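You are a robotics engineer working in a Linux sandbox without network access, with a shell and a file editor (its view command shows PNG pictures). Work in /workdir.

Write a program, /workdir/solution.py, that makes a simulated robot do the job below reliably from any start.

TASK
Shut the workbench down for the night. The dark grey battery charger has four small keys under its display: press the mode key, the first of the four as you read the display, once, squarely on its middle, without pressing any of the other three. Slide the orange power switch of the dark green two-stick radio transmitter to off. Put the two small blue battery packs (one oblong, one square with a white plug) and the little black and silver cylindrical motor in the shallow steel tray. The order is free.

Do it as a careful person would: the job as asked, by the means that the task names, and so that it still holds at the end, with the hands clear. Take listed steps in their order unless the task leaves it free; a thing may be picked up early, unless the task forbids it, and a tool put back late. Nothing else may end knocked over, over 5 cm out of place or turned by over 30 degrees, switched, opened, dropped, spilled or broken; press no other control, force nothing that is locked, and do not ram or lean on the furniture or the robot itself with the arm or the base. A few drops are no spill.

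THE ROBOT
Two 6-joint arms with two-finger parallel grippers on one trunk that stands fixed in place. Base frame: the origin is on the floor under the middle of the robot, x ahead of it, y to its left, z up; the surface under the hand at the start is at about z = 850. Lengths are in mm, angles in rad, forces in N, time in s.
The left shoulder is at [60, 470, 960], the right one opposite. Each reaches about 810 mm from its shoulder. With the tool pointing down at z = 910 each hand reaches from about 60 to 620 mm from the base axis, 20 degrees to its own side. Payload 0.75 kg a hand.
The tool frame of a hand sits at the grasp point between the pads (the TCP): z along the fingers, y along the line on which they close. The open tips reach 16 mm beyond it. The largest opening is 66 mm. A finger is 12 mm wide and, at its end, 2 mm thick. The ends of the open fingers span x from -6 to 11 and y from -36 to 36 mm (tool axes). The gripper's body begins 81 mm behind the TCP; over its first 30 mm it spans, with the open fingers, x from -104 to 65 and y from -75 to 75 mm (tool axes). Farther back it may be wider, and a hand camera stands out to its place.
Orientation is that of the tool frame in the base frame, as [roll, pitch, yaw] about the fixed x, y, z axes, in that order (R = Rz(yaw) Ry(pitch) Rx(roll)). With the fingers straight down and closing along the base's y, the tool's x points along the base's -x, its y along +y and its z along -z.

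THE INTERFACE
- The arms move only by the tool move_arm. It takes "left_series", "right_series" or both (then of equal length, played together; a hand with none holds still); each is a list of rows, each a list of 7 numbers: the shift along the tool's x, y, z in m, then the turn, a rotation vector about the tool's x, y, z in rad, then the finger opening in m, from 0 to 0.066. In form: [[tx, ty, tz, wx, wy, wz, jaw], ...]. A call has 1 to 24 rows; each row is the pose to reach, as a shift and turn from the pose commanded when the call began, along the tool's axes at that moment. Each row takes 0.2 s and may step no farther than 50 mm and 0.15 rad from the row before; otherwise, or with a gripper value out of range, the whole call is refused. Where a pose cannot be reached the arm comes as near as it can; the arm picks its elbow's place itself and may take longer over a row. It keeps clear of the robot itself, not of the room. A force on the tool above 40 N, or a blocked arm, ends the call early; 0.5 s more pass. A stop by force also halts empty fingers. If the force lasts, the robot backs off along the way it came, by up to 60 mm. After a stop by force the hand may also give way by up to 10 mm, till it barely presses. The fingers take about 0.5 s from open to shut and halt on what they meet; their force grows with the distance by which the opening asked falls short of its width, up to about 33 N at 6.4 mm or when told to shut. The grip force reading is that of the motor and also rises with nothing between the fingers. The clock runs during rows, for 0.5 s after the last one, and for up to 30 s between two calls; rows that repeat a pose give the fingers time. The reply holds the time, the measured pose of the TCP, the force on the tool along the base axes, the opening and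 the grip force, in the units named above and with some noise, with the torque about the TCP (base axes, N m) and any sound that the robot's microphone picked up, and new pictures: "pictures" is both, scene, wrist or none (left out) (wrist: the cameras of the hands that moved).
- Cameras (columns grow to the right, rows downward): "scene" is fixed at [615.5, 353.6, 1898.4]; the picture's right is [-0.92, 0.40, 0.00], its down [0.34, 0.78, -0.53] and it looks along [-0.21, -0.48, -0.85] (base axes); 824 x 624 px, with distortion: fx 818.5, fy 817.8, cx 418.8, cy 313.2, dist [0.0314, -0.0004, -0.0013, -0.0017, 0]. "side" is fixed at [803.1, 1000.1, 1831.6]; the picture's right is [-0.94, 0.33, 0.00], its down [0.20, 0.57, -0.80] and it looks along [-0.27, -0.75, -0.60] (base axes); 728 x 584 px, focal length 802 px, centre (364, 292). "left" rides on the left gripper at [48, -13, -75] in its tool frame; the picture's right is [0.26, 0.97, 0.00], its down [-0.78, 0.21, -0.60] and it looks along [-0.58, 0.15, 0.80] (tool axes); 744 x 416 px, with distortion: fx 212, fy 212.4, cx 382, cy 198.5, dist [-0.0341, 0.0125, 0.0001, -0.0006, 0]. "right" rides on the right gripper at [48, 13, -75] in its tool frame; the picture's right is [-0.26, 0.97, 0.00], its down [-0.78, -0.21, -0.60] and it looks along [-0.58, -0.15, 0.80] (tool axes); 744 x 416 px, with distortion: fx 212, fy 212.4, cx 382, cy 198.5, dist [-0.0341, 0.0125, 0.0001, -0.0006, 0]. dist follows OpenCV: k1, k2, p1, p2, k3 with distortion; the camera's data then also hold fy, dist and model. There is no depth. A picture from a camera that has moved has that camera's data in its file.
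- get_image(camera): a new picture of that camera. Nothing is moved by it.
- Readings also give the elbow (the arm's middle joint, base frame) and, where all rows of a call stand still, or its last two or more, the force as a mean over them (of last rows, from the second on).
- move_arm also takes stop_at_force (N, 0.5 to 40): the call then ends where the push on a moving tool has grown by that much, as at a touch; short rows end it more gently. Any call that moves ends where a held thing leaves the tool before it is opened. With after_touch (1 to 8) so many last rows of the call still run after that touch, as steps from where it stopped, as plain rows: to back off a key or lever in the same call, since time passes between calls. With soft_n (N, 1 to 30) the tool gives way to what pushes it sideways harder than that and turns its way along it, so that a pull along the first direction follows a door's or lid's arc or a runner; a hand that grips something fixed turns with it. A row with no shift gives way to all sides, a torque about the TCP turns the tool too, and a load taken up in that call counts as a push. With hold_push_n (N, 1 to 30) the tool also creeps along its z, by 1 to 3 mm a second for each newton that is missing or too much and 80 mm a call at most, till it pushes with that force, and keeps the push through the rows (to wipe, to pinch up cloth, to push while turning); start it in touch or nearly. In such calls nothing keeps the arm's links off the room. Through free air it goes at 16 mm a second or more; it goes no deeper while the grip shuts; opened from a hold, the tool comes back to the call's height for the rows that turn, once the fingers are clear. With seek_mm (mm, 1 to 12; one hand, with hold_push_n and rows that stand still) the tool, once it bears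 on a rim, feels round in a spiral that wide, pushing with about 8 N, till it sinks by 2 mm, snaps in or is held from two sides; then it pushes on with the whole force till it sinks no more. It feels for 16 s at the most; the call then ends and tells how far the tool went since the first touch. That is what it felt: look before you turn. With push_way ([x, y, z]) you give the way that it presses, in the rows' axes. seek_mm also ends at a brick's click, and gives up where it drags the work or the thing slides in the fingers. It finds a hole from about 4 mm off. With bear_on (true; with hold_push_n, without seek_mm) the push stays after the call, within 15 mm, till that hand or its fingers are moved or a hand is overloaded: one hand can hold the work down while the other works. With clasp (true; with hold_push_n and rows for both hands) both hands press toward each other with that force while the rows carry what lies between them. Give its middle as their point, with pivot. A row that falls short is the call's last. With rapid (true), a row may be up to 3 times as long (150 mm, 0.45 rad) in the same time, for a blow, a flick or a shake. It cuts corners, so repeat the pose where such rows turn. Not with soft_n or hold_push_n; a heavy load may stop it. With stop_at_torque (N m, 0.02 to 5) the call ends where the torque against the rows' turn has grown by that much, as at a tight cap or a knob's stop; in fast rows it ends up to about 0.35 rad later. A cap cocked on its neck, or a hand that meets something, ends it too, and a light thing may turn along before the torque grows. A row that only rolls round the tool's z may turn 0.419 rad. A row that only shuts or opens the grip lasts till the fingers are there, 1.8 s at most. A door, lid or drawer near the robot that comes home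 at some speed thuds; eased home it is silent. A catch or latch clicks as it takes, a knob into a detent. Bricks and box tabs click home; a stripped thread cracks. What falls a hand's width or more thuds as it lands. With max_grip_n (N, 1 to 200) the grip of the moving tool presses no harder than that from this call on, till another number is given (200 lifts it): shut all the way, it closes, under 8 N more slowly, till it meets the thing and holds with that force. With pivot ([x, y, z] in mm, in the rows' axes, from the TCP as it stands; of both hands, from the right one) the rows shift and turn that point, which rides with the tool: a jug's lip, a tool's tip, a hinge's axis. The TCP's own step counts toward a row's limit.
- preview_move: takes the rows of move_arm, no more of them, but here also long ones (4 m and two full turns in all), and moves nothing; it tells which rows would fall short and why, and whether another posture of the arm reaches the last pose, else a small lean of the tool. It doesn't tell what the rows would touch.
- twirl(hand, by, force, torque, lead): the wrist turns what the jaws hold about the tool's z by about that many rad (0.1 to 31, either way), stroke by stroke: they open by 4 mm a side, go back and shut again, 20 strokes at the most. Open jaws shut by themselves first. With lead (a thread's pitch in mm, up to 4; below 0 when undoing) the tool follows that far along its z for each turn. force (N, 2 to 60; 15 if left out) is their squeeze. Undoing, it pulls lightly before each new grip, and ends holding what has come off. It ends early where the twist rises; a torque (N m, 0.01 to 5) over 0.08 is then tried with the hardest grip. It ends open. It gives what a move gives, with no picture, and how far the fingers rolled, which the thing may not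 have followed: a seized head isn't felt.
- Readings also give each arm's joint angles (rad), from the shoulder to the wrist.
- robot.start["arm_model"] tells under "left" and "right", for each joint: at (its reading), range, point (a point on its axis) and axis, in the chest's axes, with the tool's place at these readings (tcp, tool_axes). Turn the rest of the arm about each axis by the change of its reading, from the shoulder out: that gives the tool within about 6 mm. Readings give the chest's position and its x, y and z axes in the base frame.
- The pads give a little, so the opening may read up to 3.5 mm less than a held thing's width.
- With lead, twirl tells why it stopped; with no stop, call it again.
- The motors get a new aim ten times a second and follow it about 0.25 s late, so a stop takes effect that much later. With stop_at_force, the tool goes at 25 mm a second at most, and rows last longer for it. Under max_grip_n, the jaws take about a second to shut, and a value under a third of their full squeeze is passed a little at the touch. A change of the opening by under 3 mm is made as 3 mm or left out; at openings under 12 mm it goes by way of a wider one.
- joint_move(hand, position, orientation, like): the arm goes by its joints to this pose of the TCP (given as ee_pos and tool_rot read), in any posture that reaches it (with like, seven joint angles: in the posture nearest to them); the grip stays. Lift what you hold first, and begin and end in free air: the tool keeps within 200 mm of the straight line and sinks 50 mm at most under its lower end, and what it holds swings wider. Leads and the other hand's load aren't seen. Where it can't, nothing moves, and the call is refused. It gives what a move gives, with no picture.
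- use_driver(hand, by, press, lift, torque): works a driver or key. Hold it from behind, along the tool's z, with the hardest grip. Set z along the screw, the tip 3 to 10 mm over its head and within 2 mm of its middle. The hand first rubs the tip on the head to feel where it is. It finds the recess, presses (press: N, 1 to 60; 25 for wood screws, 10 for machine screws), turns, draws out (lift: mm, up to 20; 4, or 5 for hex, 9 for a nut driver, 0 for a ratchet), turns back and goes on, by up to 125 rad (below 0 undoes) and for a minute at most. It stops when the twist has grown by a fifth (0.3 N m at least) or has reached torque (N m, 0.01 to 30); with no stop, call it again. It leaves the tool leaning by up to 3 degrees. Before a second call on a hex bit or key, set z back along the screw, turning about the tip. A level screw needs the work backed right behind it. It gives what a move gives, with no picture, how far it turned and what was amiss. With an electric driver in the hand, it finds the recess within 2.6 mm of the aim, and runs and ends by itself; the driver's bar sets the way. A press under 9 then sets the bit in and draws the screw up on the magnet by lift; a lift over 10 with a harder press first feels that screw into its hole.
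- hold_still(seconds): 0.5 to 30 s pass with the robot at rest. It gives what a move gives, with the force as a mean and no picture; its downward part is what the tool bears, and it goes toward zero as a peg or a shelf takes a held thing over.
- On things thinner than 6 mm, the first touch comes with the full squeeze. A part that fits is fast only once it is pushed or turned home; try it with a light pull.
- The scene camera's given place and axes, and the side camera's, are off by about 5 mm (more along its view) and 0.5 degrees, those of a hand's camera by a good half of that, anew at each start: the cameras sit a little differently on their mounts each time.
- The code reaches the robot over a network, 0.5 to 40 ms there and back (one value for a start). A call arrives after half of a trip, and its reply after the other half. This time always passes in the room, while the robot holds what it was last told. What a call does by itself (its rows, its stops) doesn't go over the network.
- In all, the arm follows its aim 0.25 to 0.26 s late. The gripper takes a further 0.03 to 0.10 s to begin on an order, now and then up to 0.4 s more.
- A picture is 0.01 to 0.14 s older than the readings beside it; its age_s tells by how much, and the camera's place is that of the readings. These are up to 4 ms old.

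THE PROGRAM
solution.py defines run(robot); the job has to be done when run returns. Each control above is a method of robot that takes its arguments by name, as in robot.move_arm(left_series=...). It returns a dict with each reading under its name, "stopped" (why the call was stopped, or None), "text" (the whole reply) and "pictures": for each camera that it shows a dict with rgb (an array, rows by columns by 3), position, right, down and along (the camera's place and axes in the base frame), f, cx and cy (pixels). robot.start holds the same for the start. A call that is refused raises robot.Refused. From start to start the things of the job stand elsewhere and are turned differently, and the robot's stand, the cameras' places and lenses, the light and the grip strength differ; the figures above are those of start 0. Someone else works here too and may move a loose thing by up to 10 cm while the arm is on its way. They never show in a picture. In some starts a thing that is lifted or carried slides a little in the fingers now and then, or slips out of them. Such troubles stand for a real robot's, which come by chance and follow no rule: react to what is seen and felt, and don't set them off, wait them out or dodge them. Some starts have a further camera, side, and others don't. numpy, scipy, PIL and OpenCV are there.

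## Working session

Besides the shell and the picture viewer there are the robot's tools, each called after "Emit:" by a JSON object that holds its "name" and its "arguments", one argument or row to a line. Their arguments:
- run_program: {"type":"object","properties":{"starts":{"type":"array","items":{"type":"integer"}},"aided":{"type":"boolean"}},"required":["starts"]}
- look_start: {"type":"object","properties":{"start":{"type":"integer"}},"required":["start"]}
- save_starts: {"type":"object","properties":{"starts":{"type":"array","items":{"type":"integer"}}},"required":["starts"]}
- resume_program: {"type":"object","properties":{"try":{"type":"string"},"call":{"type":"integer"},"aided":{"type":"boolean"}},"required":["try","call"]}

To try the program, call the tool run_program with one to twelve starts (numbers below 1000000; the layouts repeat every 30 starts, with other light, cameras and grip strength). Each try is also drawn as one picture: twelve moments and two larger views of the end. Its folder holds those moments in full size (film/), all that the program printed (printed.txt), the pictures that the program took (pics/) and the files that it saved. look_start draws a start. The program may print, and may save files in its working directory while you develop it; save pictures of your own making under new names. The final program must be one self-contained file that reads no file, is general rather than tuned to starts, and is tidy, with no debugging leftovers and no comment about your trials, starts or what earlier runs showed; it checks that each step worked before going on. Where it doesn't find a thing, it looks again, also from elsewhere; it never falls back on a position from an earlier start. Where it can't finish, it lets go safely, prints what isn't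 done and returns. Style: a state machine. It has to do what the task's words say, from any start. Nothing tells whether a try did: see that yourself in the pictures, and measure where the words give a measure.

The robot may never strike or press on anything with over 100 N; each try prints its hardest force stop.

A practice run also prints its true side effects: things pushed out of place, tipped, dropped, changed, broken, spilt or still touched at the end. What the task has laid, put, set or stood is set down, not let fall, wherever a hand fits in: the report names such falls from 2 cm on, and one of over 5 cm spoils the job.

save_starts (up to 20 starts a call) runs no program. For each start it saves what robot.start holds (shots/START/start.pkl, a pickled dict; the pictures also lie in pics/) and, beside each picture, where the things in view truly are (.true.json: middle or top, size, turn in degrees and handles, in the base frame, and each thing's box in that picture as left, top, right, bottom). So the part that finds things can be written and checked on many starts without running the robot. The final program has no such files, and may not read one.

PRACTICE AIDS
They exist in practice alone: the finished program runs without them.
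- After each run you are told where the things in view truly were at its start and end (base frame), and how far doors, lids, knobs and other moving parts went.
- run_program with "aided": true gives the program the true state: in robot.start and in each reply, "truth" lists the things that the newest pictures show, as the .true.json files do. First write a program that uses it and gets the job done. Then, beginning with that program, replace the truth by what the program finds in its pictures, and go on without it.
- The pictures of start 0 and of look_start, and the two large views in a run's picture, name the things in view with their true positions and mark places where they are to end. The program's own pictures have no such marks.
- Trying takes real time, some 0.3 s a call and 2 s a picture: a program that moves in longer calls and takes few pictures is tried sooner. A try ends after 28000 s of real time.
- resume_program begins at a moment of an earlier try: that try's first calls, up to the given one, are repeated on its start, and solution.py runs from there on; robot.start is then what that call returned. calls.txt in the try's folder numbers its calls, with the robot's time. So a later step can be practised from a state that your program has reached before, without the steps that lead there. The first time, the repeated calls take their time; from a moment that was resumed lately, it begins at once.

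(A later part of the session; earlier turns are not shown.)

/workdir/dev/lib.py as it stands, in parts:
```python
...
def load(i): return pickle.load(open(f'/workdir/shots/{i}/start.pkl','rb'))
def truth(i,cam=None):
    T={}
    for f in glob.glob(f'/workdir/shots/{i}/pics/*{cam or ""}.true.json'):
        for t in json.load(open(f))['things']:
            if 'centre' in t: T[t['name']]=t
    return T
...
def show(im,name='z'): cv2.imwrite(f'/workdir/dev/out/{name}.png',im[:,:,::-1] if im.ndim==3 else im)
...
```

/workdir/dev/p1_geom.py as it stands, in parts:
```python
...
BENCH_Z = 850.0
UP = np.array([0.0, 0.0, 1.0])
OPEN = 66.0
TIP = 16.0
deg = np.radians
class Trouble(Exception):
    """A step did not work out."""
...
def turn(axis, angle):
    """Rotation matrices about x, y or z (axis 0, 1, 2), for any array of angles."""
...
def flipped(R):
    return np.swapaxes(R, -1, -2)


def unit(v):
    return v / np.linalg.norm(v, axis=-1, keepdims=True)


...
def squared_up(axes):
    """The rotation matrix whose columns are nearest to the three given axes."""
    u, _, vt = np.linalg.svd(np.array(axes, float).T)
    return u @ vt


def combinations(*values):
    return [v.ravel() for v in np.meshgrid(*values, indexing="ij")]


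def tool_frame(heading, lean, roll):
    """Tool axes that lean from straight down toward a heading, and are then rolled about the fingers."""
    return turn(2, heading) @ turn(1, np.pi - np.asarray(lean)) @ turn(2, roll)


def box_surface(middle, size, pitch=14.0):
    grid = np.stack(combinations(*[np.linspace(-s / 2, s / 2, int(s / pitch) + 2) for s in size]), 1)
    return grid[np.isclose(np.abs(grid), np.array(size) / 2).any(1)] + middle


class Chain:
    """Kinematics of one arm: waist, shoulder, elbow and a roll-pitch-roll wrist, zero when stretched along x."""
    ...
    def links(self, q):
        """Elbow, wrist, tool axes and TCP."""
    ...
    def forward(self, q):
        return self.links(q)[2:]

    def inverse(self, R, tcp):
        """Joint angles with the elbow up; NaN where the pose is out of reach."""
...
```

View /workdir/dev/out/z.png

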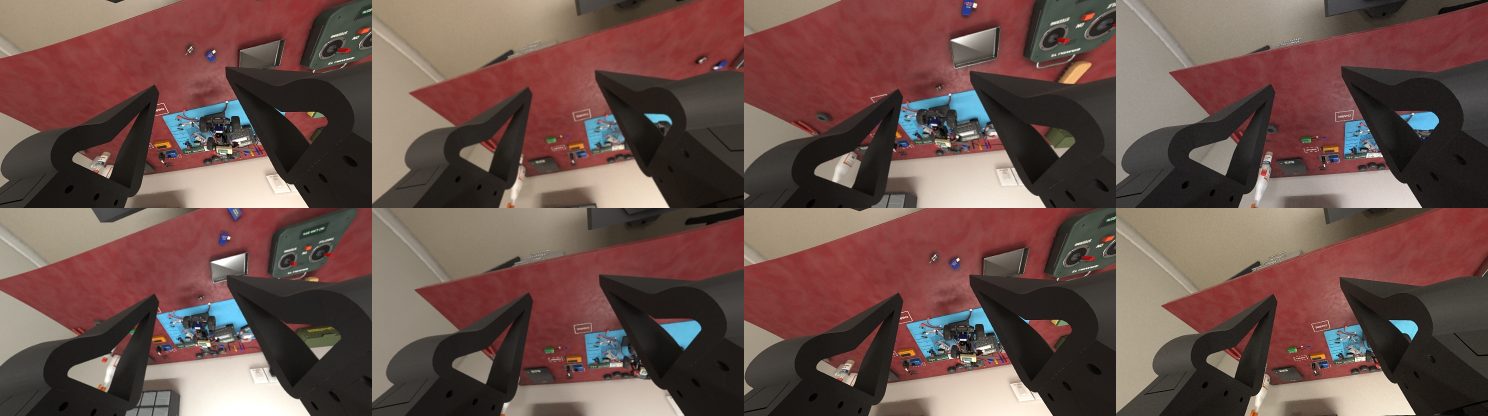

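```bash
cd /workdir/dev; cat > p2_cam.py <<'EOF'


# ---------------------------------------------------------------------------------------------- the hand

# Height along the tool's z, least and greatest x, and thickness of a finger.
FINGER_SECTIONS = np.array([(16, -2, 9, 1.5), (0, -8, 12, 8), (-25, -18, 18, 17), (-40, -27, 29, 27),
                            (-55, -27, 29, 27), (-74, -19, 19, 27)], float)
# Middle and size of the boxes that hold the gripper's body.
BODY_BOXES = [((0, 0, -86), (38, 150, 26)), ((0, 0, -97), (66, 110, 4)), ((-3, 0, -117), (52, 48, 40)),
              ((-78, 0, -120), (52, 44, 42)), ((-42, 0, -127), (30, 22, 20)), ((0, 0, -176), (40, 52, 80)),
              ((54, 0, -82), (20, 46, 20))]
BODY = np.vstack([box_surface(*box) for box in BODY_BOXES])


def finger_points(opening, side, lowest=TIP):
    """Points on one finger's outline in tool axes, down to a given height along it."""
    z = np.linspace(FINGER_SECTIONS[-1, 0], lowest, 13)
    back, front, thick = (np.interp(-z, -FINGER_SECTIONS[:, 0], FINGER_SECTIONS[:, k]) for k in (1, 2, 3))
    return np.vstack([np.c_[back + a * (front - back), side * (opening / 2 + b * thick), z]
                      for a in (0, 0.5, 1) for b in (0, 1)])


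def hand_points(opening, lowest=TIP):
    return np.vstack([BODY, finger_points(opening, 1, lowest), finger_points(opening, -1, lowest)])


# ---------------------------------------------------------------------------------------------- pictures

def grown(mask, radius):
    kernel = cv2.getStructuringElement(cv2.MORPH_ELLIPSE, (2 * abs(radius) + 1,) * 2)
    return (cv2.dilate if radius > 0 else cv2.erode)(mask.astype(np.uint8), kernel) > 0


def blur(image, sigma):
    return cv2.GaussianBlur(np.asarray(image, np.float32), (0, 0), sigma)


def sample(image, pixels):
    """Image values at a two-dimensional array of pixel places; zero outside the image."""
    return cv2.remap(np.asarray(image, np.float32), pixels.astype(np.float32), None, cv2.INTER_LINEAR)


class View:
    """A hand camera's picture with its colour classes, placed by the arm's present calibration."""

    def __init__(self, arm, picture):
        self.arm, self.angles = arm, arm.read
        self.rgb = np.asarray(picture["rgb"])
        self.focal = np.array([picture["f"], picture.get("fy", picture["f"])])
        self.middle = np.array([picture["cx"], picture["cy"]])
        self.distortion = np.array(picture.get("dist", np.zeros(5)), float)
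        self.place()
        self.clear = ~grown(self.own_hand(arm.opening), 3)
        red, green, blue = np.log(blur(self.rgb, 0.7) + 4).transpose(2, 0, 1)
        self.redness, self.blueness = red - green, blue - green
        self.bench = (self.redness > 0.27) & (self.redness < 1.15) & (np.abs(self.blueness + 0.02) < 0.16) & (red > 3.4)
        self.mat = (self.redness < -0.25) & (self.blueness > 0) & (self.blueness < -0.55 * self.redness) & (green > 4.1)

    def place(self):
        self.axes, self.position = self.arm.camera_pose(self.angles, self.arm.error)

    def own_hand(self, opening):
        R, tcp = self.arm.chain.forward(self.angles + self.arm.error[:6])
        mask = np.zeros(self.rgb.shape[:2], np.uint8)
        for side in (1, -1):
            local = (finger_points(opening, side) @ R.T + tcp - self.position) @ self.axes
            outline = self.to_pixels(local[local[:, 2] > 5]).clip(-3000, 3000)
            cv2.fillConvexPoly(mask, cv2.convexHull(outline.astype(np.int32)), 1)
        return mask

    def to_pixels(self, local):
        x, y = local[..., 0] / local[..., 2], local[..., 1] / local[..., 2]
        k1, k2, p1, p2, k3 = self.distortion
        r2 = x * x + y * y
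        gain = 1 + r2 * (k1 + r2 * (k2 + r2 * k3))
        return np.stack([x * gain + 2 * p1 * x * y + p2 * (r2 + 2 * x * x),
                         y * gain + 2 * p2 * x * y + p1 * (r2 + 2 * y * y)], -1) * self.focal + self.middle

    def project(self, points):
        """Pixel places of points; those far outside the field of view fall off the picture."""
        local = (points - self.position) @ self.axes
        outside = np.hypot(local[..., 0], local[..., 1]) > 2.4 * local[..., 2]
        local[outside] = UP
        pixels = self.to_pixels(local)
        pixels[outside] = -50
        return pixels

    def sees(self, points):
        """Which of a list of points are in the picture and not behind the fingers."""
        return sample(self.clear, self.project(np.atleast_2d(points))[None])[0] > 0.99


# ---------------------------------------------------------------------------------------------- calibration

class Calibration:
    """Finds each arm's joint offsets and camera seat, so that all its views of the bench's mottling agree."""

    SPREAD = np.r_[deg([1.2, 0.4, 0.4, 3, 3, 3, 0.3, 0.3, 0.3]), 2.5, 2.5, 2.5]
    CELL, PATCH = 1.5, 14
    PLANE = np.stack([*np.meshgrid(np.arange(200, 640, CELL), np.arange(-680, 680, CELL))], -1)
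    PLANE = np.concatenate([PLANE, np.full_like(PLANE[..., :1], BENCH_Z)], -1)

    def __init__(self, arms):
        self.arms, self.views, self.textures, self.pairs = arms, [], [], []

    def add(self, view, search):
        """Takes in a new view; tells how many patches tie it to the earlier ones."""
        self.views.append(view)
        self.textures.append(self.texture(view))
        ties = self.tie(len(self.views) - 1, search)
        if ties:
            self.solve()
            self.textures[-1] = self.texture(view)
            if search > 10:
                self.textures = [self.texture(v) for v in self.views]
        return ties

    def polish(self):
        """Matches all views afresh, now that they nearly agree; tells the mean mismatch in rad."""
        self.textures = [self.texture(v) for v in self.views]
        self.pairs = []
        for index in range(len(self.views)):
            self.tie(index, 6)
        return self.solve() if self.pairs else np.inf

    def texture(self, view):
        """The mottling as seen from above, evened out in contrast, and where it is known."""
        height = view.position[2] - BENCH_Z
        pixels = view.project(self.PLANE)
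        known = sample(grown(view.bench & view.clear, -3), pixels) > 0.99
        known &= np.linalg.norm(self.PLANE - view.position, axis=-1) < 2.6 * height
        linear = view.rgb.astype(np.float32) ** 2.2
        pigment = np.log(np.maximum(linear[..., 0] - linear[..., 1], 50))
        flat = sample(blur(pigment, max(0.8, 130 / height)), pixels)

        def mean(image, sigma):
            return blur(image * known, sigma) / np.maximum(blur(known, sigma), 1e-3)

        detail = (mean(flat, 1) - mean(flat, 4)) * known
        return detail / (np.sqrt(mean(detail ** 2, 6)) + 2e-3), known

    def tie(self, index, search):
        known = self.textures[index][1]
        overlap = [(known & other[1]).sum() for other in self.textures[:index]]
        ties = 0
        for other in np.argsort(overlap)[::-1][:4]:
            found = self.match(self.textures[index], self.textures[other], search)
            if len(found):
                found = found[np.linspace(0, len(found) - 1, min(len(found), 30)).astype(int)]
                rays = [unit((self.PLANE[0, 0] + np.c_[cells * self.CELL, np.zeros(len(cells))] - view.position)
                             @ view.axes) for cells, view in ((found[:, :2], self.views[index]),
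                                                              (found[:, 2:], self.views[other]))]
                self.pairs.append((np.tile([index, other], (len(found), 1)), np.stack(rays, 1)))
                ties += len(found)
        return ties

    def match(self, first, second, search):
        """Cells of the first texture and the places where they show in the second."""
        half, size = self.PATCH, 2 * self.PATCH + 1
        share = [cv2.blur(known.astype(np.float32), (size, size)) for _, known in (first, second)]
        spots = np.argwhere(((share[0] > 0.8) & (share[1] > 0.6))[half:-half:12, half:-half:12]) * 12 + half
        padded, found = np.pad(second[0], search), []
        for r, c in spots[::len(spots) // 150 + 1]:
            score = cv2.matchTemplate(padded[r - half:r + half + 1 + 2 * search, c - half:c + half + 1 + 2 * search],
                                      first[0][r - half:r + half + 1, c - half:c + half + 1], cv2.TM_CCORR) / size ** 2
            _, best, _, (i, j) = cv2.minMaxLoc(score)
            if best > 0.35 and 0 < min(i, j) and max(i, j) < 2 * search:
                di, dj = (0.5 * (a - b) / min(a - 2 * best + b, -1e-6)
                          for a, b in (score[j, [i - 1, i + 1]], score[[j - 1, j + 1], i]))
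                found.append((c, r, c + i + di - search, r + j + dj - search))
        found = np.array(found).reshape(-1, 4)
        if len(found) >= 10:
            _, agree = cv2.findHomography(found[:, :2], found[:, 2:], cv2.RANSAC, 1.0)
            if agree is not None and agree.sum() >= max(10, 0.25 * len(found)):
                return found[agree.ravel() > 0]
        return found[:0]

    def solve(self):
        which, rays = (np.concatenate(part) for part in zip(*self.pairs))
        angles = np.array([view.angles for view in self.views])
        owned = [np.array([view.arm is arm for view in self.views]) for arm in self.arms]

        def mismatch(scaled):
            axes, position = np.zeros((len(angles), 3, 3)), np.zeros((len(angles), 3))
            for arm, own, error in zip(self.arms, owned, scaled.reshape(len(self.arms), -1) * self.SPREAD):
                axes[own], position[own] = arm.camera_pose(angles[own], error)
            way, origin = np.einsum("nkij,nkj->nki", axes[which], rays), position[which]
            reach = (BENCH_Z - origin[..., 2]) / np.minimum(way[..., 2], -0.05)
            hit = origin + way * reach[..., None]
            return (hit[:, 0, :2] - hit[:, 1, :2]) / reach.mean(1, keepdims=True)

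        def residual(scaled):
            miss = mismatch(scaled).ravel() / 0.003
            return np.r_[miss / (1 + miss ** 2) ** 0.25, scaled]

        fit = least_squares(residual, np.ravel([arm.error / self.SPREAD for arm in self.arms]),
                            method="lm", ftol=1e-4, diff_step=None)
        for arm, error in zip(self.arms, fit.x.reshape(len(self.arms), -1) * self.SPREAD):
            arm.error = error
        for view in self.views:
            view.place()
        return np.median(np.linalg.norm(mismatch(fit.x), axis=1))


# ---------------------------------------------------------------------------------------------- free space

class Room:
    """What stands on the bench: the space through which no view has seen the bare bench or the mat."""

    CELL, CEILING = 5.0, BENCH_Z + 215
    CORNER = np.array([232.5, -647.5, BENCH_Z + 7.5])
    SHAPE = (128, 240, 42)

    def __init__(self):
        self.cells = (np.indices(self.SHAPE).transpose(1, 2, 3, 0) * self.CELL + self.CORNER).astype(np.float32)
        self.free = np.zeros(self.SHAPE, bool)
        self.hidden = np.zeros(self.SHAPE, np.uint8)
        self.solid = self.field = None

    def carve(self, view):
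        ground = grown(grown(view.bench | view.mat, -2), 1)
        left = ~self.free
        u, v = np.rint(view.project(self.cells[left])).astype(int).T
        inside = (u >= 0) & (u < ground.shape[1]) & (v >= 0) & (v < ground.shape[0])
        u, v = u * inside, v * inside
        seen = inside & view.clear[v, u]
        self.free[left] = seen & ground[v, u]
        self.hidden[left] += seen

    def update(self):
        parts, _ = ndimage.label(~self.free & (self.hidden >= 3), np.ones((3, 3, 3)))
        standing = np.unique(parts[..., 0])
        self.solid = np.isin(parts, standing[standing > 0])
        self.field = (ndimage.distance_transform_edt(~self.solid) - 0.5).astype(np.float32) * self.CELL

    def distance(self, points):
        """How far points are from the nearest thing; before the first look, from the height the hands start at."""
        if self.field is None:
            return points[..., 2] - self.CEILING
        index = (points - self.CORNER) / self.CELL
        inside = np.clip(index, 0, np.array(self.SHAPE) - 1)
        near = ndimage.map_coordinates(self.field, inside.reshape(-1, 3).T, order=1).reshape(index.shape[:-1])
        beyond = np.linalg.norm(index - inside, axis=-1) * self.CELL
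        return np.where(beyond > 0, np.hypot(np.maximum(near, 0), beyond), near)
EOF
cat > p3_arm.py <<'EOF'


# ---------------------------------------------------------------------------------------------- motion

class Stopped(Trouble):
    """The robot ended a move early."""


class Friction:
    """Learns how far each joint comes to rest from its command, by posture and by the way it last turned."""

    SAG = np.array([0, 0.010, 0.005, 0, 0, 0])
    BAND = np.array([0.003, 0.018, 0.010, 0.004, 0.004, 0.005])

    def __init__(self):
        self.seen = []

    def note(self, q, way, lag):
        self.seen = self.seen[-79:] + [(q, way, lag)]

    def lag(self, q, way):
        """Reading less command, for rows of joint angles and of the ways (1 or -1) that the joints turn."""
        lag = self.SAG - self.BAND * way
        if not self.seen:
            return lag
        old_q, old_way, old_lag = map(np.array, zip(*self.seen))
        age = np.arange(len(old_q), 0, -1.0)
        all_q, all_way, all_age = np.r_[old_q, q], np.r_[old_way, way], np.r_[age, np.zeros(len(q))]
        apart = (((all_q[:, None] - old_q) * [0.5, 1, 1, 1, 0.7, 0.4]) ** 2).sum(-1)
        alike = 1 + 0.5 * np.exp(-apart) + 0.08 * np.exp(-10 * apart - np.abs(all_age[:, None] - age) / 3)
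        for j in range(6):
            used = np.flatnonzero(old_way[:, j])
            kernel = alike[:, used] * (1 + all_way[:, j, None] * old_way[used, j])
            surprise = old_lag[used, j] - self.SAG[j] + self.BAND[j] * old_way[used, j]
            lag[:, j] += kernel[len(old_q):] @ np.linalg.solve(kernel[used] + 0.05 * np.eye(len(used)), surprise)
        return lag


class Arm:
    """One arm, moved in calibrated joint angles with the joints' friction allowed for."""

    def __init__(self, robot, side, room):
        self.robot, self.side, self.room = robot, side, room
        self.chain = Chain(robot.start["arm_model"][side], np.round(robot.start["chest position"]))
        self.friction = Friction()
        self.error = np.zeros(12)
        self.take(robot.start)
        self.sent, self.jaw = self.read, self.opening
        R, tcp = self.chain.forward(self.read)
        camera = robot.start["pictures"][side]
        self.seat_axes = R.T @ squared_up([camera[k] for k in ("right", "down", "along")])
        self.seat = R.T @ (np.array(camera["position"]) - tcp)

    def take(self, reply):
        self.reply, self.opening = reply, reply[self.side + "_opening"]
        R = Rotation.from_euler("xyz", reply[self.side + "_tool_rot"]).as_matrix()
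        self.read = self.chain.inverse(R, np.array(reply[self.side + "_ee_pos"]))

    @property
    def q(self):
        return self.read + self.error[:6]

    def point(self, on_tool):
        R, tcp = self.chain.forward(self.q)
        return tcp + R @ on_tool

    def camera_pose(self, angles, error):
        R, tcp = self.chain.forward(angles + error[:6])
        return R @ cv2.Rodrigues(error[6:9])[0] @ self.seat_axes, tcp + R @ (self.seat + error[9:])

    def posture(self, R, place, on_tool):
        """Joint angles that bring a point of the tool to a place; NaN where that would strain the arm."""
        q = self.chain.inverse(R, place - R @ np.asarray(on_tool, float))
        read = q - self.error[:6]
        good = ((read > self.chain.low + 0.07) & (read < self.chain.high - 0.07)).all(-1)
        good &= (read[..., 2] > 0.36) & (read[..., 2] < 2.5) & (np.abs(read[..., 3]) < 1.5) & (read[..., 4] > 0.22)
        return np.where(good[..., None], q, np.nan)

    def clearance(self, q, points):
        """Least distance of the forearm and of the given points of the hand from the bench and what is on it."""
        elbow, wrist, R, tcp = self.chain.links(q)
        hand = points @ flipped(R) + tcp[..., None, :]
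        forearm = elbow[..., None, :] + np.linspace(0, 1, 13)[:, None] * (wrist - elbow)[..., None, :]
        return np.min([self.room.distance(hand).min(-1), hand[..., 2].min(-1) - BENCH_Z,
                       self.room.distance(forearm).min(-1) - 26], axis=0)

    def anchor(self):
        """Gives the arm an absolute command, so that the rows that follow start from a known one."""
        R, tcp = self.chain.forward(self.read)
        self.sent = self.read
        self.take(self.robot.joint_move(hand=self.side, position=tcp.tolist(),
                                        orientation=Rotation.from_matrix(R).as_euler("xyz").tolist(),
                                        like=list(map(float, self.reply[self.side + "_joint angles"]))))

    def strides(self, path, pace):
        """The length of each step of a path, in rows."""
        R, tcp = self.chain.forward(path)
        turned = Rotation.from_matrix(flipped(R[:-1]) @ R[1:]).magnitude()
        return np.maximum(np.linalg.norm(np.diff(tcp, axis=0), axis=1) / pace, turned / 0.145)

    def send(self, commands, **options):
        """Plays commanded joint angles, one row each."""
        commands = np.vstack([self.sent, commands])
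        while (long := np.flatnonzero(self.strides(commands, 48) > 1)).size:
            commands = np.insert(commands, long + 1, (commands[long] + commands[long + 1]) / 2, axis=0)
        pictures = options.pop("pictures", "none")
        for first in range(1, len(commands), 24):
            batch = commands[first:first + 24]
            (R0, tcp0), (R, tcp) = self.chain.forward(self.sent), self.chain.forward(batch)
            rows = np.c_[(tcp - tcp0) @ R0 / 1000, Rotation.from_matrix(R0.T @ R).as_rotvec(),
                         np.full(len(batch), min(self.jaw, OPEN) / 1000)]
            self.take(self.robot.move_arm(**{self.side + "_series": rows.tolist()}, **options,
                                          pictures=pictures if first + 24 >= len(commands) else "none"))
            self.sent = batch[-1]
            if self.reply["stopped"]:
                why = self.reply["stopped"]
                self.anchor()
                raise Stopped(why)

    def follow(self, path, pace=40.0, learn=True, **options):
        """Moves through a close-spaced path of joint angles at no more than pace mm a row."""
        path = np.vstack([self.q, path])
        length = np.r_[0, np.cumsum(self.strides(path, pace) + 1e-9)]
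        speed = np.ones(int(length[-1] * 1.04) + 2)
        speed[0], speed[-1] = 0.6, 0.35
        marks = np.r_[0, np.cumsum(speed)] / speed.sum() * length[-1]
        rows = np.stack([np.interp(marks, length, joint) for joint in path.T], 1)
        way, steps = np.zeros((len(rows), 6)), np.diff(rows, axis=0)
        for k, step in enumerate(steps):
            way[k + 1] = np.where(np.abs(step) > 1e-4, np.sign(step), way[k])
        way = way[1:] * (np.ptp(rows, axis=0) > 0.001)
        commands = np.where(way == 0, self.sent, rows[1:] - self.error[:6] - self.friction.lag(rows[1:], way))
        self.send(np.vstack([commands, commands[-1]]), **options)
        if learn:
            self.friction.note(self.q, way[-1], self.read - self.sent)

    def route(self, goal, points):
        """The lowest path to a posture that keeps clear of things, with its clearance."""
        wanted = min(25, *(self.clearance(np.array([self.q, goal]), points) - 3))
        best = None
        for first, second in sorted(zip(*combinations(*[[0, 0.12, 0.25, 0.45]] * 2)), key=sum):
            corners = [self.q, self.q - [0, first, 0, 0, 0, 0], goal - [0, second, 0, 0, 0, 0], goal]
            path = np.vstack([np.linspace(a, b, int(np.abs(b - a).max() / 0.02) + 2)[1:]
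                              for a, b in zip(corners, corners[1:])])
            gap = self.clearance(path, points).min()
            if best is None or gap > best[1]:
                best = path, gap
            if gap >= wanted:
                break
        return best

    def travel(self, goal, **options):
        path, gap = self.route(goal, hand_points(max(self.jaw, self.opening)))
        self.follow(path, pace=40 if gap > 20 else 22, **options)

    def line(self, on_tool, place, R=None, **options):
        """Takes a point of the tool straight to a place, while the tool turns evenly to the given axes."""
        R0, start = self.chain.forward(self.q)[0], self.point(on_tool)
        share = np.linspace(0, 1, 25)[1:, None]
        swing = Rotation.from_matrix(R0.T @ (R0 if R is None else R)).as_rotvec()
        axes = R0 @ Rotation.from_rotvec(share * swing).as_matrix()
        path = self.chain.inverse(axes, start + share * (place - start) - axes @ on_tool)
        if np.isnan(path).any() or np.abs(np.diff(path, axis=0)).max() > 0.5:
            raise Trouble("a straight move is out of reach")
        self.follow(path, **options)

    def grip(self, opening, **options):
        self.jaw = opening
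        self.send(np.tile(self.sent, (4, 1)), **options)

    def view(self):
        """The picture that came with the last move, or else a new one."""
        pictures = self.reply.get("pictures") or {}
        if self.side not in pictures:
            pictures = self.robot.get_image(camera=self.side)["pictures"]
        return View(self, pictures[self.side])
EOF
cat > x1.py <<'EOF'

# Place of the TCP, then heading, lean and roll in degrees, for the right hand; the left one mirrors them.
SURVEY = [(280, -330, 1110, 0, 0, 0), (300, -130, 1110, 50, 10, 30), (390, -30, 1115, 70, 25, 110),
          (520, -160, 1115, 20, 38, 145), (370, -290, 1150, -5, 25, 0), (430, -480, 1115, 30, 15, -60),
          (560, -330, 1120, 25, 42, -145)]
np.set_printoptions(precision=1,suppress=True,linewidth=170)
def job(robot):
    room=Room(); arms=[Arm(robot,s,room) for s in ('right','left')]; cal=Calibration(arms); R,L=arms
    TT={t['name']:t for t in robot.start['truth'] if 'centre' in t}
    def goto(arm,x,y,z,h,l,r,**kw):
        m=1 if arm.side=='right' else -1
        q=arm.posture(tool_frame(deg(h*m),deg(l),deg(r*m)),np.array([x,y*m,z]),(0,0,0)); arm.travel(q,**kw)
    def park(arm): goto(arm,260,-600,1130,-30,0,0)
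    def look(arm,point,dist,want,roll=None):
        h,l,r=combinations(deg(np.arange(-90,91,15)),deg(np.arange(0,61,10)),deg(np.arange(-180,180,15)))
        Rm=tool_frame(h,l,r); ray=unit(np.array([-0.25,0,1.])); q=arm.posture(Rm,point,arm.seat+ray*dist); ok=~np.isnan(q[:,0]); q=q[ok]; d=Rm[ok]@ray
        cost=np.degrees(np.arccos(d@unit(np.array(want,float))))+3*np.abs(q-arm.q).max(1); i=np.argsort(cost)[:500]
        c=arm.clearance(q[i],hand_points(arm.jaw)); k=np.argmin(cost[i]+3*np.maximum(0,30-c))
        if c[k]<15: print('no view',point); return
        arm.travel(q[i[k]],pictures='wrist'); v=arm.view(); n=cal.add(v,8); room.carve(v); return q[i[k]]
    for a in arms: a.anchor()
    park(R) if R.point(np.zeros(3))[1]>-330 else 0
    for arm in (L,R):
        for p in SURVEY:
            goto(arm,*p,pictures='wrist'); n=cal.add(arm.view(),26); print(n,end=' ')
        if arm is L: park(L)
    print('polish',cal.polish())
    for v in cal.views: room.carve(v)
    room.update()
    for a in arms: print(a.side,np.degrees(a.error[:9]),a.error[9:])
    key=np.array(TT['charger mode key']['handles'][0]); sw=np.array(TT['radio power switch']['handles'][0])
    look(R,key,300,[.5,.1,-.8]); room.update(); look(R,key,220,[.5,0,-.8]); room.update(); look(R,key,180,[.5,0,-.8])
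    for nm in ('steel parts tray','flat battery pack','small battery pack','brushless motor'):
        p=np.array(TT[nm]['centre'])
        if p[1]<30:
            look(R,p,200,[0,0,-1]); look(R,p,170,[.4,.3,-1])
    tip=np.array([3,0,16.]); E=[]
    for p in ([330,-420,900],[420,-450,900],[300,-250,980]):
        q=R.posture(tool_frame(0,0,0),np.array(p)+60*UP,tip); R.travel(q)
        for dz,pace in ((30,15),(0,10),(0,10),(0,10)):
            R.line(tip,np.array(p)+dz*UP,tool_frame(0,0,0),pace=pace); E.append(R.point(tip)-p-dz*UP)
        print(*E[-4:])
    R.line(tip,R.point(tip)+120*UP); park(R)
    look(L,sw,250,[0,0,-1]); look(L,sw,160,[0,0,-1]); look(L,sw,140,[.5,0,-1]); look(L,sw,140,[-.1,-.5,-1])
    for nm in ('flat battery pack','small battery pack','brushless motor'):
        p=np.array(TT[nm]['centre'])
        if p[1]>=30:
            look(L,p,200,[0,0,-1]); look(L,p,170,[.4,-.3,-1])
    for a in arms: print(a.side,np.degrees(a.error[:9]),a.error[9:])
    STATE.update(seen=[a.friction.seen for a in arms],err=[a.error for a in arms])
def run(robot): job(robot)
EOF
cat > tail.py <<'EOF'


import pickle as _pk, time as _tm, traceback as _tb
STATE={}
class _Log:
    def __init__(s,robot): s._r=robot; s.start=robot.start; s.Refused=robot.Refused; s.log=[('start',{},robot.start)]
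    def __getattr__(s,n):
        def f(**kw):
            r=getattr(s._r,n)(**kw); s.log.append((n,kw,r))
            if r.get('stopped'): print('[stopped %d]'%(len(s.log)-1),r['stopped'][:200])
            for l in r['text'].split('\n'):
                if 'sound' in l or 'micro' in l or 'heard' in l: print('[%d]'%(len(s.log)-1),l[:200])
            return r
        return f
_run=run
def run(robot):
    p=_Log(robot); t=_tm.process_time()
    try: _run(p)
    except Exception: print(_tb.format_exc()[-1200:])
    finally:
        print('cpu %.0f calls %d'%(_tm.process_time()-t,len(p.log))); _pk.dump((p.log,STATE),open('log.pkl','wb'))
EOF
cat p1_geom.py p2_cam.py p3_arm.py x1.py tail.py > ../solution.py
cat > k3.py <<'EOF'
for f in ('p1_geom','p2_cam','p3_arm','x1'): exec(open(f+'.py').read())
import lib
class Rb: start=lib.load(3)
room=Room()
for s,m in (('right',1),('left',-1)):
    a=Arm(Rb,s,room)
    for x,y,z,h,l,r in SURVEY+[(260,-600,1130,-30,0,0)]:
        q=a.posture(tool_frame(deg(h*m),deg(l),deg(r*m)),np.array([x,y*m,z]),(0,0,0)); print(np.degrees(q),a.clearance(q,hand_points(66)) if not np.isnan(q[0]) else 0,a.camera_pose(q,a.error)[1])
    v=a.view(); im=v.rgb.copy(); im[~v.clear]//=2; im[~v.clear,1]+=60; im[v.bench]=(255,0,0); im[v.mat]=(0,255,255); 
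    if m==1: i0=im
lib.show(np.hstack([i0,im])); print(len(hand_points(66)))
EOF
python3 k3.py
```

```text
[ 32.5 -96.7  87.9  -0.   98.8  32.5] 29.0 [ 230.8 -317.4 1184.4]
[ 55.2 -73.6  63.3  -0.9  90.3  35.1] 24.894191288425873 [ 241.5 -144.4 1176.9]
[ 50.1 -52.9  35.1   8.3  84.2  91. ] 21.508958952643297 [ 348.7  -20.7 1194.5]
[ 37.9 -63.   55.3 -12.4  61.6 165.2] 24.200239662037347 [ 506.1 -146.  1202.9]
[ 39.7 -89.9  77.3 -17.4  84.5  43.6] 66.69551105174742 [ 295.3 -270.8 1196.6]
[ -6.3 -84.3  75.9   8.8  86.2 -95.9] 25.647537628964074 [ 401.7 -538.2 1177.6]
[  12.4  -73.2   70.2   10.6   52.2 -161. ] 28.772427955790135 [ 553.5 -375.6 1197.4]
[ -33.  -100.1   86.8    0.   103.2   -3. ] 49.00000000000023 [ 223.7 -564.4 1204.4]
[-32.5 -96.7  87.9   0.   98.8 -32.5] 29.0 [ 230.9  317.7 1184.3]
[-55.2 -73.6  63.4   0.9  90.3 -35.1] 24.8941912884261 [ 241.8  144.7 1176.9]
[-50.1 -52.9  35.1  -8.3  84.2 -91. ] 21.508958952643297 [ 348.7   21.1 1194.3]
[ -37.9  -63.    55.3   12.4   61.6 -165.2] 24.200239662037347 [ 505.8  145.9 1202.6]
[-39.7 -89.9  77.3  17.4  84.5 -43.6] 66.69551105174742 [ 295.5  271.1 1196.6]
[  6.3 -84.3  75.9  -8.8  86.2  95.9] 25.647537628964074 [ 402.1  538.1 1177.7]
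[-12.4 -73.2  70.2 -10.6  52.2 161. ] 28.772427955790135 [ 553.4  375.2 1197.4]
[  33.  -100.1   86.9   -0.   103.2    3. ] 49.0 [ 223.7  564.8 1204.3]
754
```

View /workdir/dev/out/z.png

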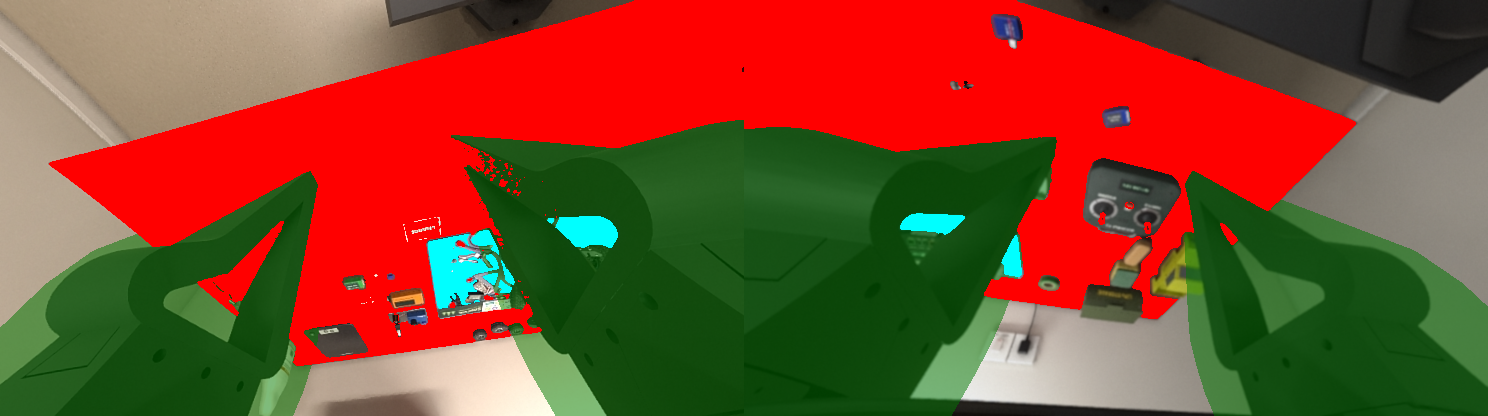

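```bash
cd /workdir/dev; python3 -c "
from lib import *
for i in range(30):
    T=truth(i); f=lambda n:'%d,%d'%tuple(T[n]['centre'][:2]) if n in T else '?'
    print(i,'key',f('charger mode key'),'sw',f('radio power switch'),'flat',f('flat battery pack'),'obl',f('small battery pack'),'mot',f('brushless motor'))
"
```

```text
0 key 759,-212 sw 406,71 flat 332,-319 obl 398,-51 mot 403,-307
1 key 758,-312 sw 459,130 flat 398,-284 obl 291,-55 mot 437,-210
2 key 758,-262 sw 406,2 flat 323,-234 obl 262,-201 mot 526,-359
3 key 759,-262 sw 476,180 flat 261,-43 obl 330,117 mot 345,-118
4 key 759,-262 sw 406,15 flat 374,-360 obl 248,-228 mot 342,-420
5 key 758,-312 sw 500,130 flat 367,-134 obl 319,63 mot 414,-336
6 key 759,-312 sw 443,130 flat 294,-20 obl 341,-82 mot 522,-330
7 key 759,-262 sw 406,81 flat 248,-234 obl 307,-65 mot 415,-324
8 key 759,-212 sw 406,134 flat 285,-158 obl 284,-25 mot 281,-285
9 key 759,-212 sw 406,176 flat 320,-51 obl 263,-54 mot 465,-276
10 key 758,-262 sw 461,180 flat 381,-139 obl 331,30 mot 497,-156
11 key 759,-262 sw 344,180 flat 314,-160 obl 265,1 mot 286,-270
12 key 758,-262 sw 457,180 flat 349,-56 obl 331,134 mot 380,-272
13 key 759,-312 sw 406,175 flat 442,-162 obl 289,-124 mot 399,-233
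14 key 758,-312 sw 458,130 flat 385,-128 obl 296,-30 mot 336,-220
15 key 758,-262 sw 406,118 flat 254,-261 obl 248,26 mot 338,-247
16 key 759,-312 sw 492,130 flat 256,-107 obl 356,2 mot 338,-267
17 key 759,-262 sw 452,180 flat 370,-147 obl 330,60 mot 413,-220
18 key 809,-312 sw 456,64 flat 496,-271 obl 313,-83 mot 369,-276
19 key 759,-362 sw 406,116 flat 310,-54 obl 276,1 mot 503,-187
20 key 759,-262 sw 406,223 flat 261,-113 obl 289,72 mot 414,-180
21 key 759,-212 sw 498,230 flat 363,24 obl 433,54 mot 488,-192
22 key 759,-212 sw 406,100 flat 248,-242 obl 299,-116 mot 323,-216
23 key 809,-312 sw 390,130 flat 301,-251 obl 320,-60 mot 432,-285
24 key 759,-262 sw 406,118 flat 330,-182 obl 332,-31 mot 453,-248
25 key 759,-212 sw 406,287 flat 264,76 obl 300,200 mot 518,-55
26 key 758,-212 sw 406,64 flat 307,-297 obl 269,-97 mot 275,-380
27 key 759,-312 sw 406,182 flat 290,-219 obl 280,6 mot 348,-117
28 key 758,-262 sw 406,107 flat 331,-290 obl 286,79 mot 309,-196
29 key 759,-212 sw 406,47 flat 291,-100 obl 253,-220 mot 519,-255
```

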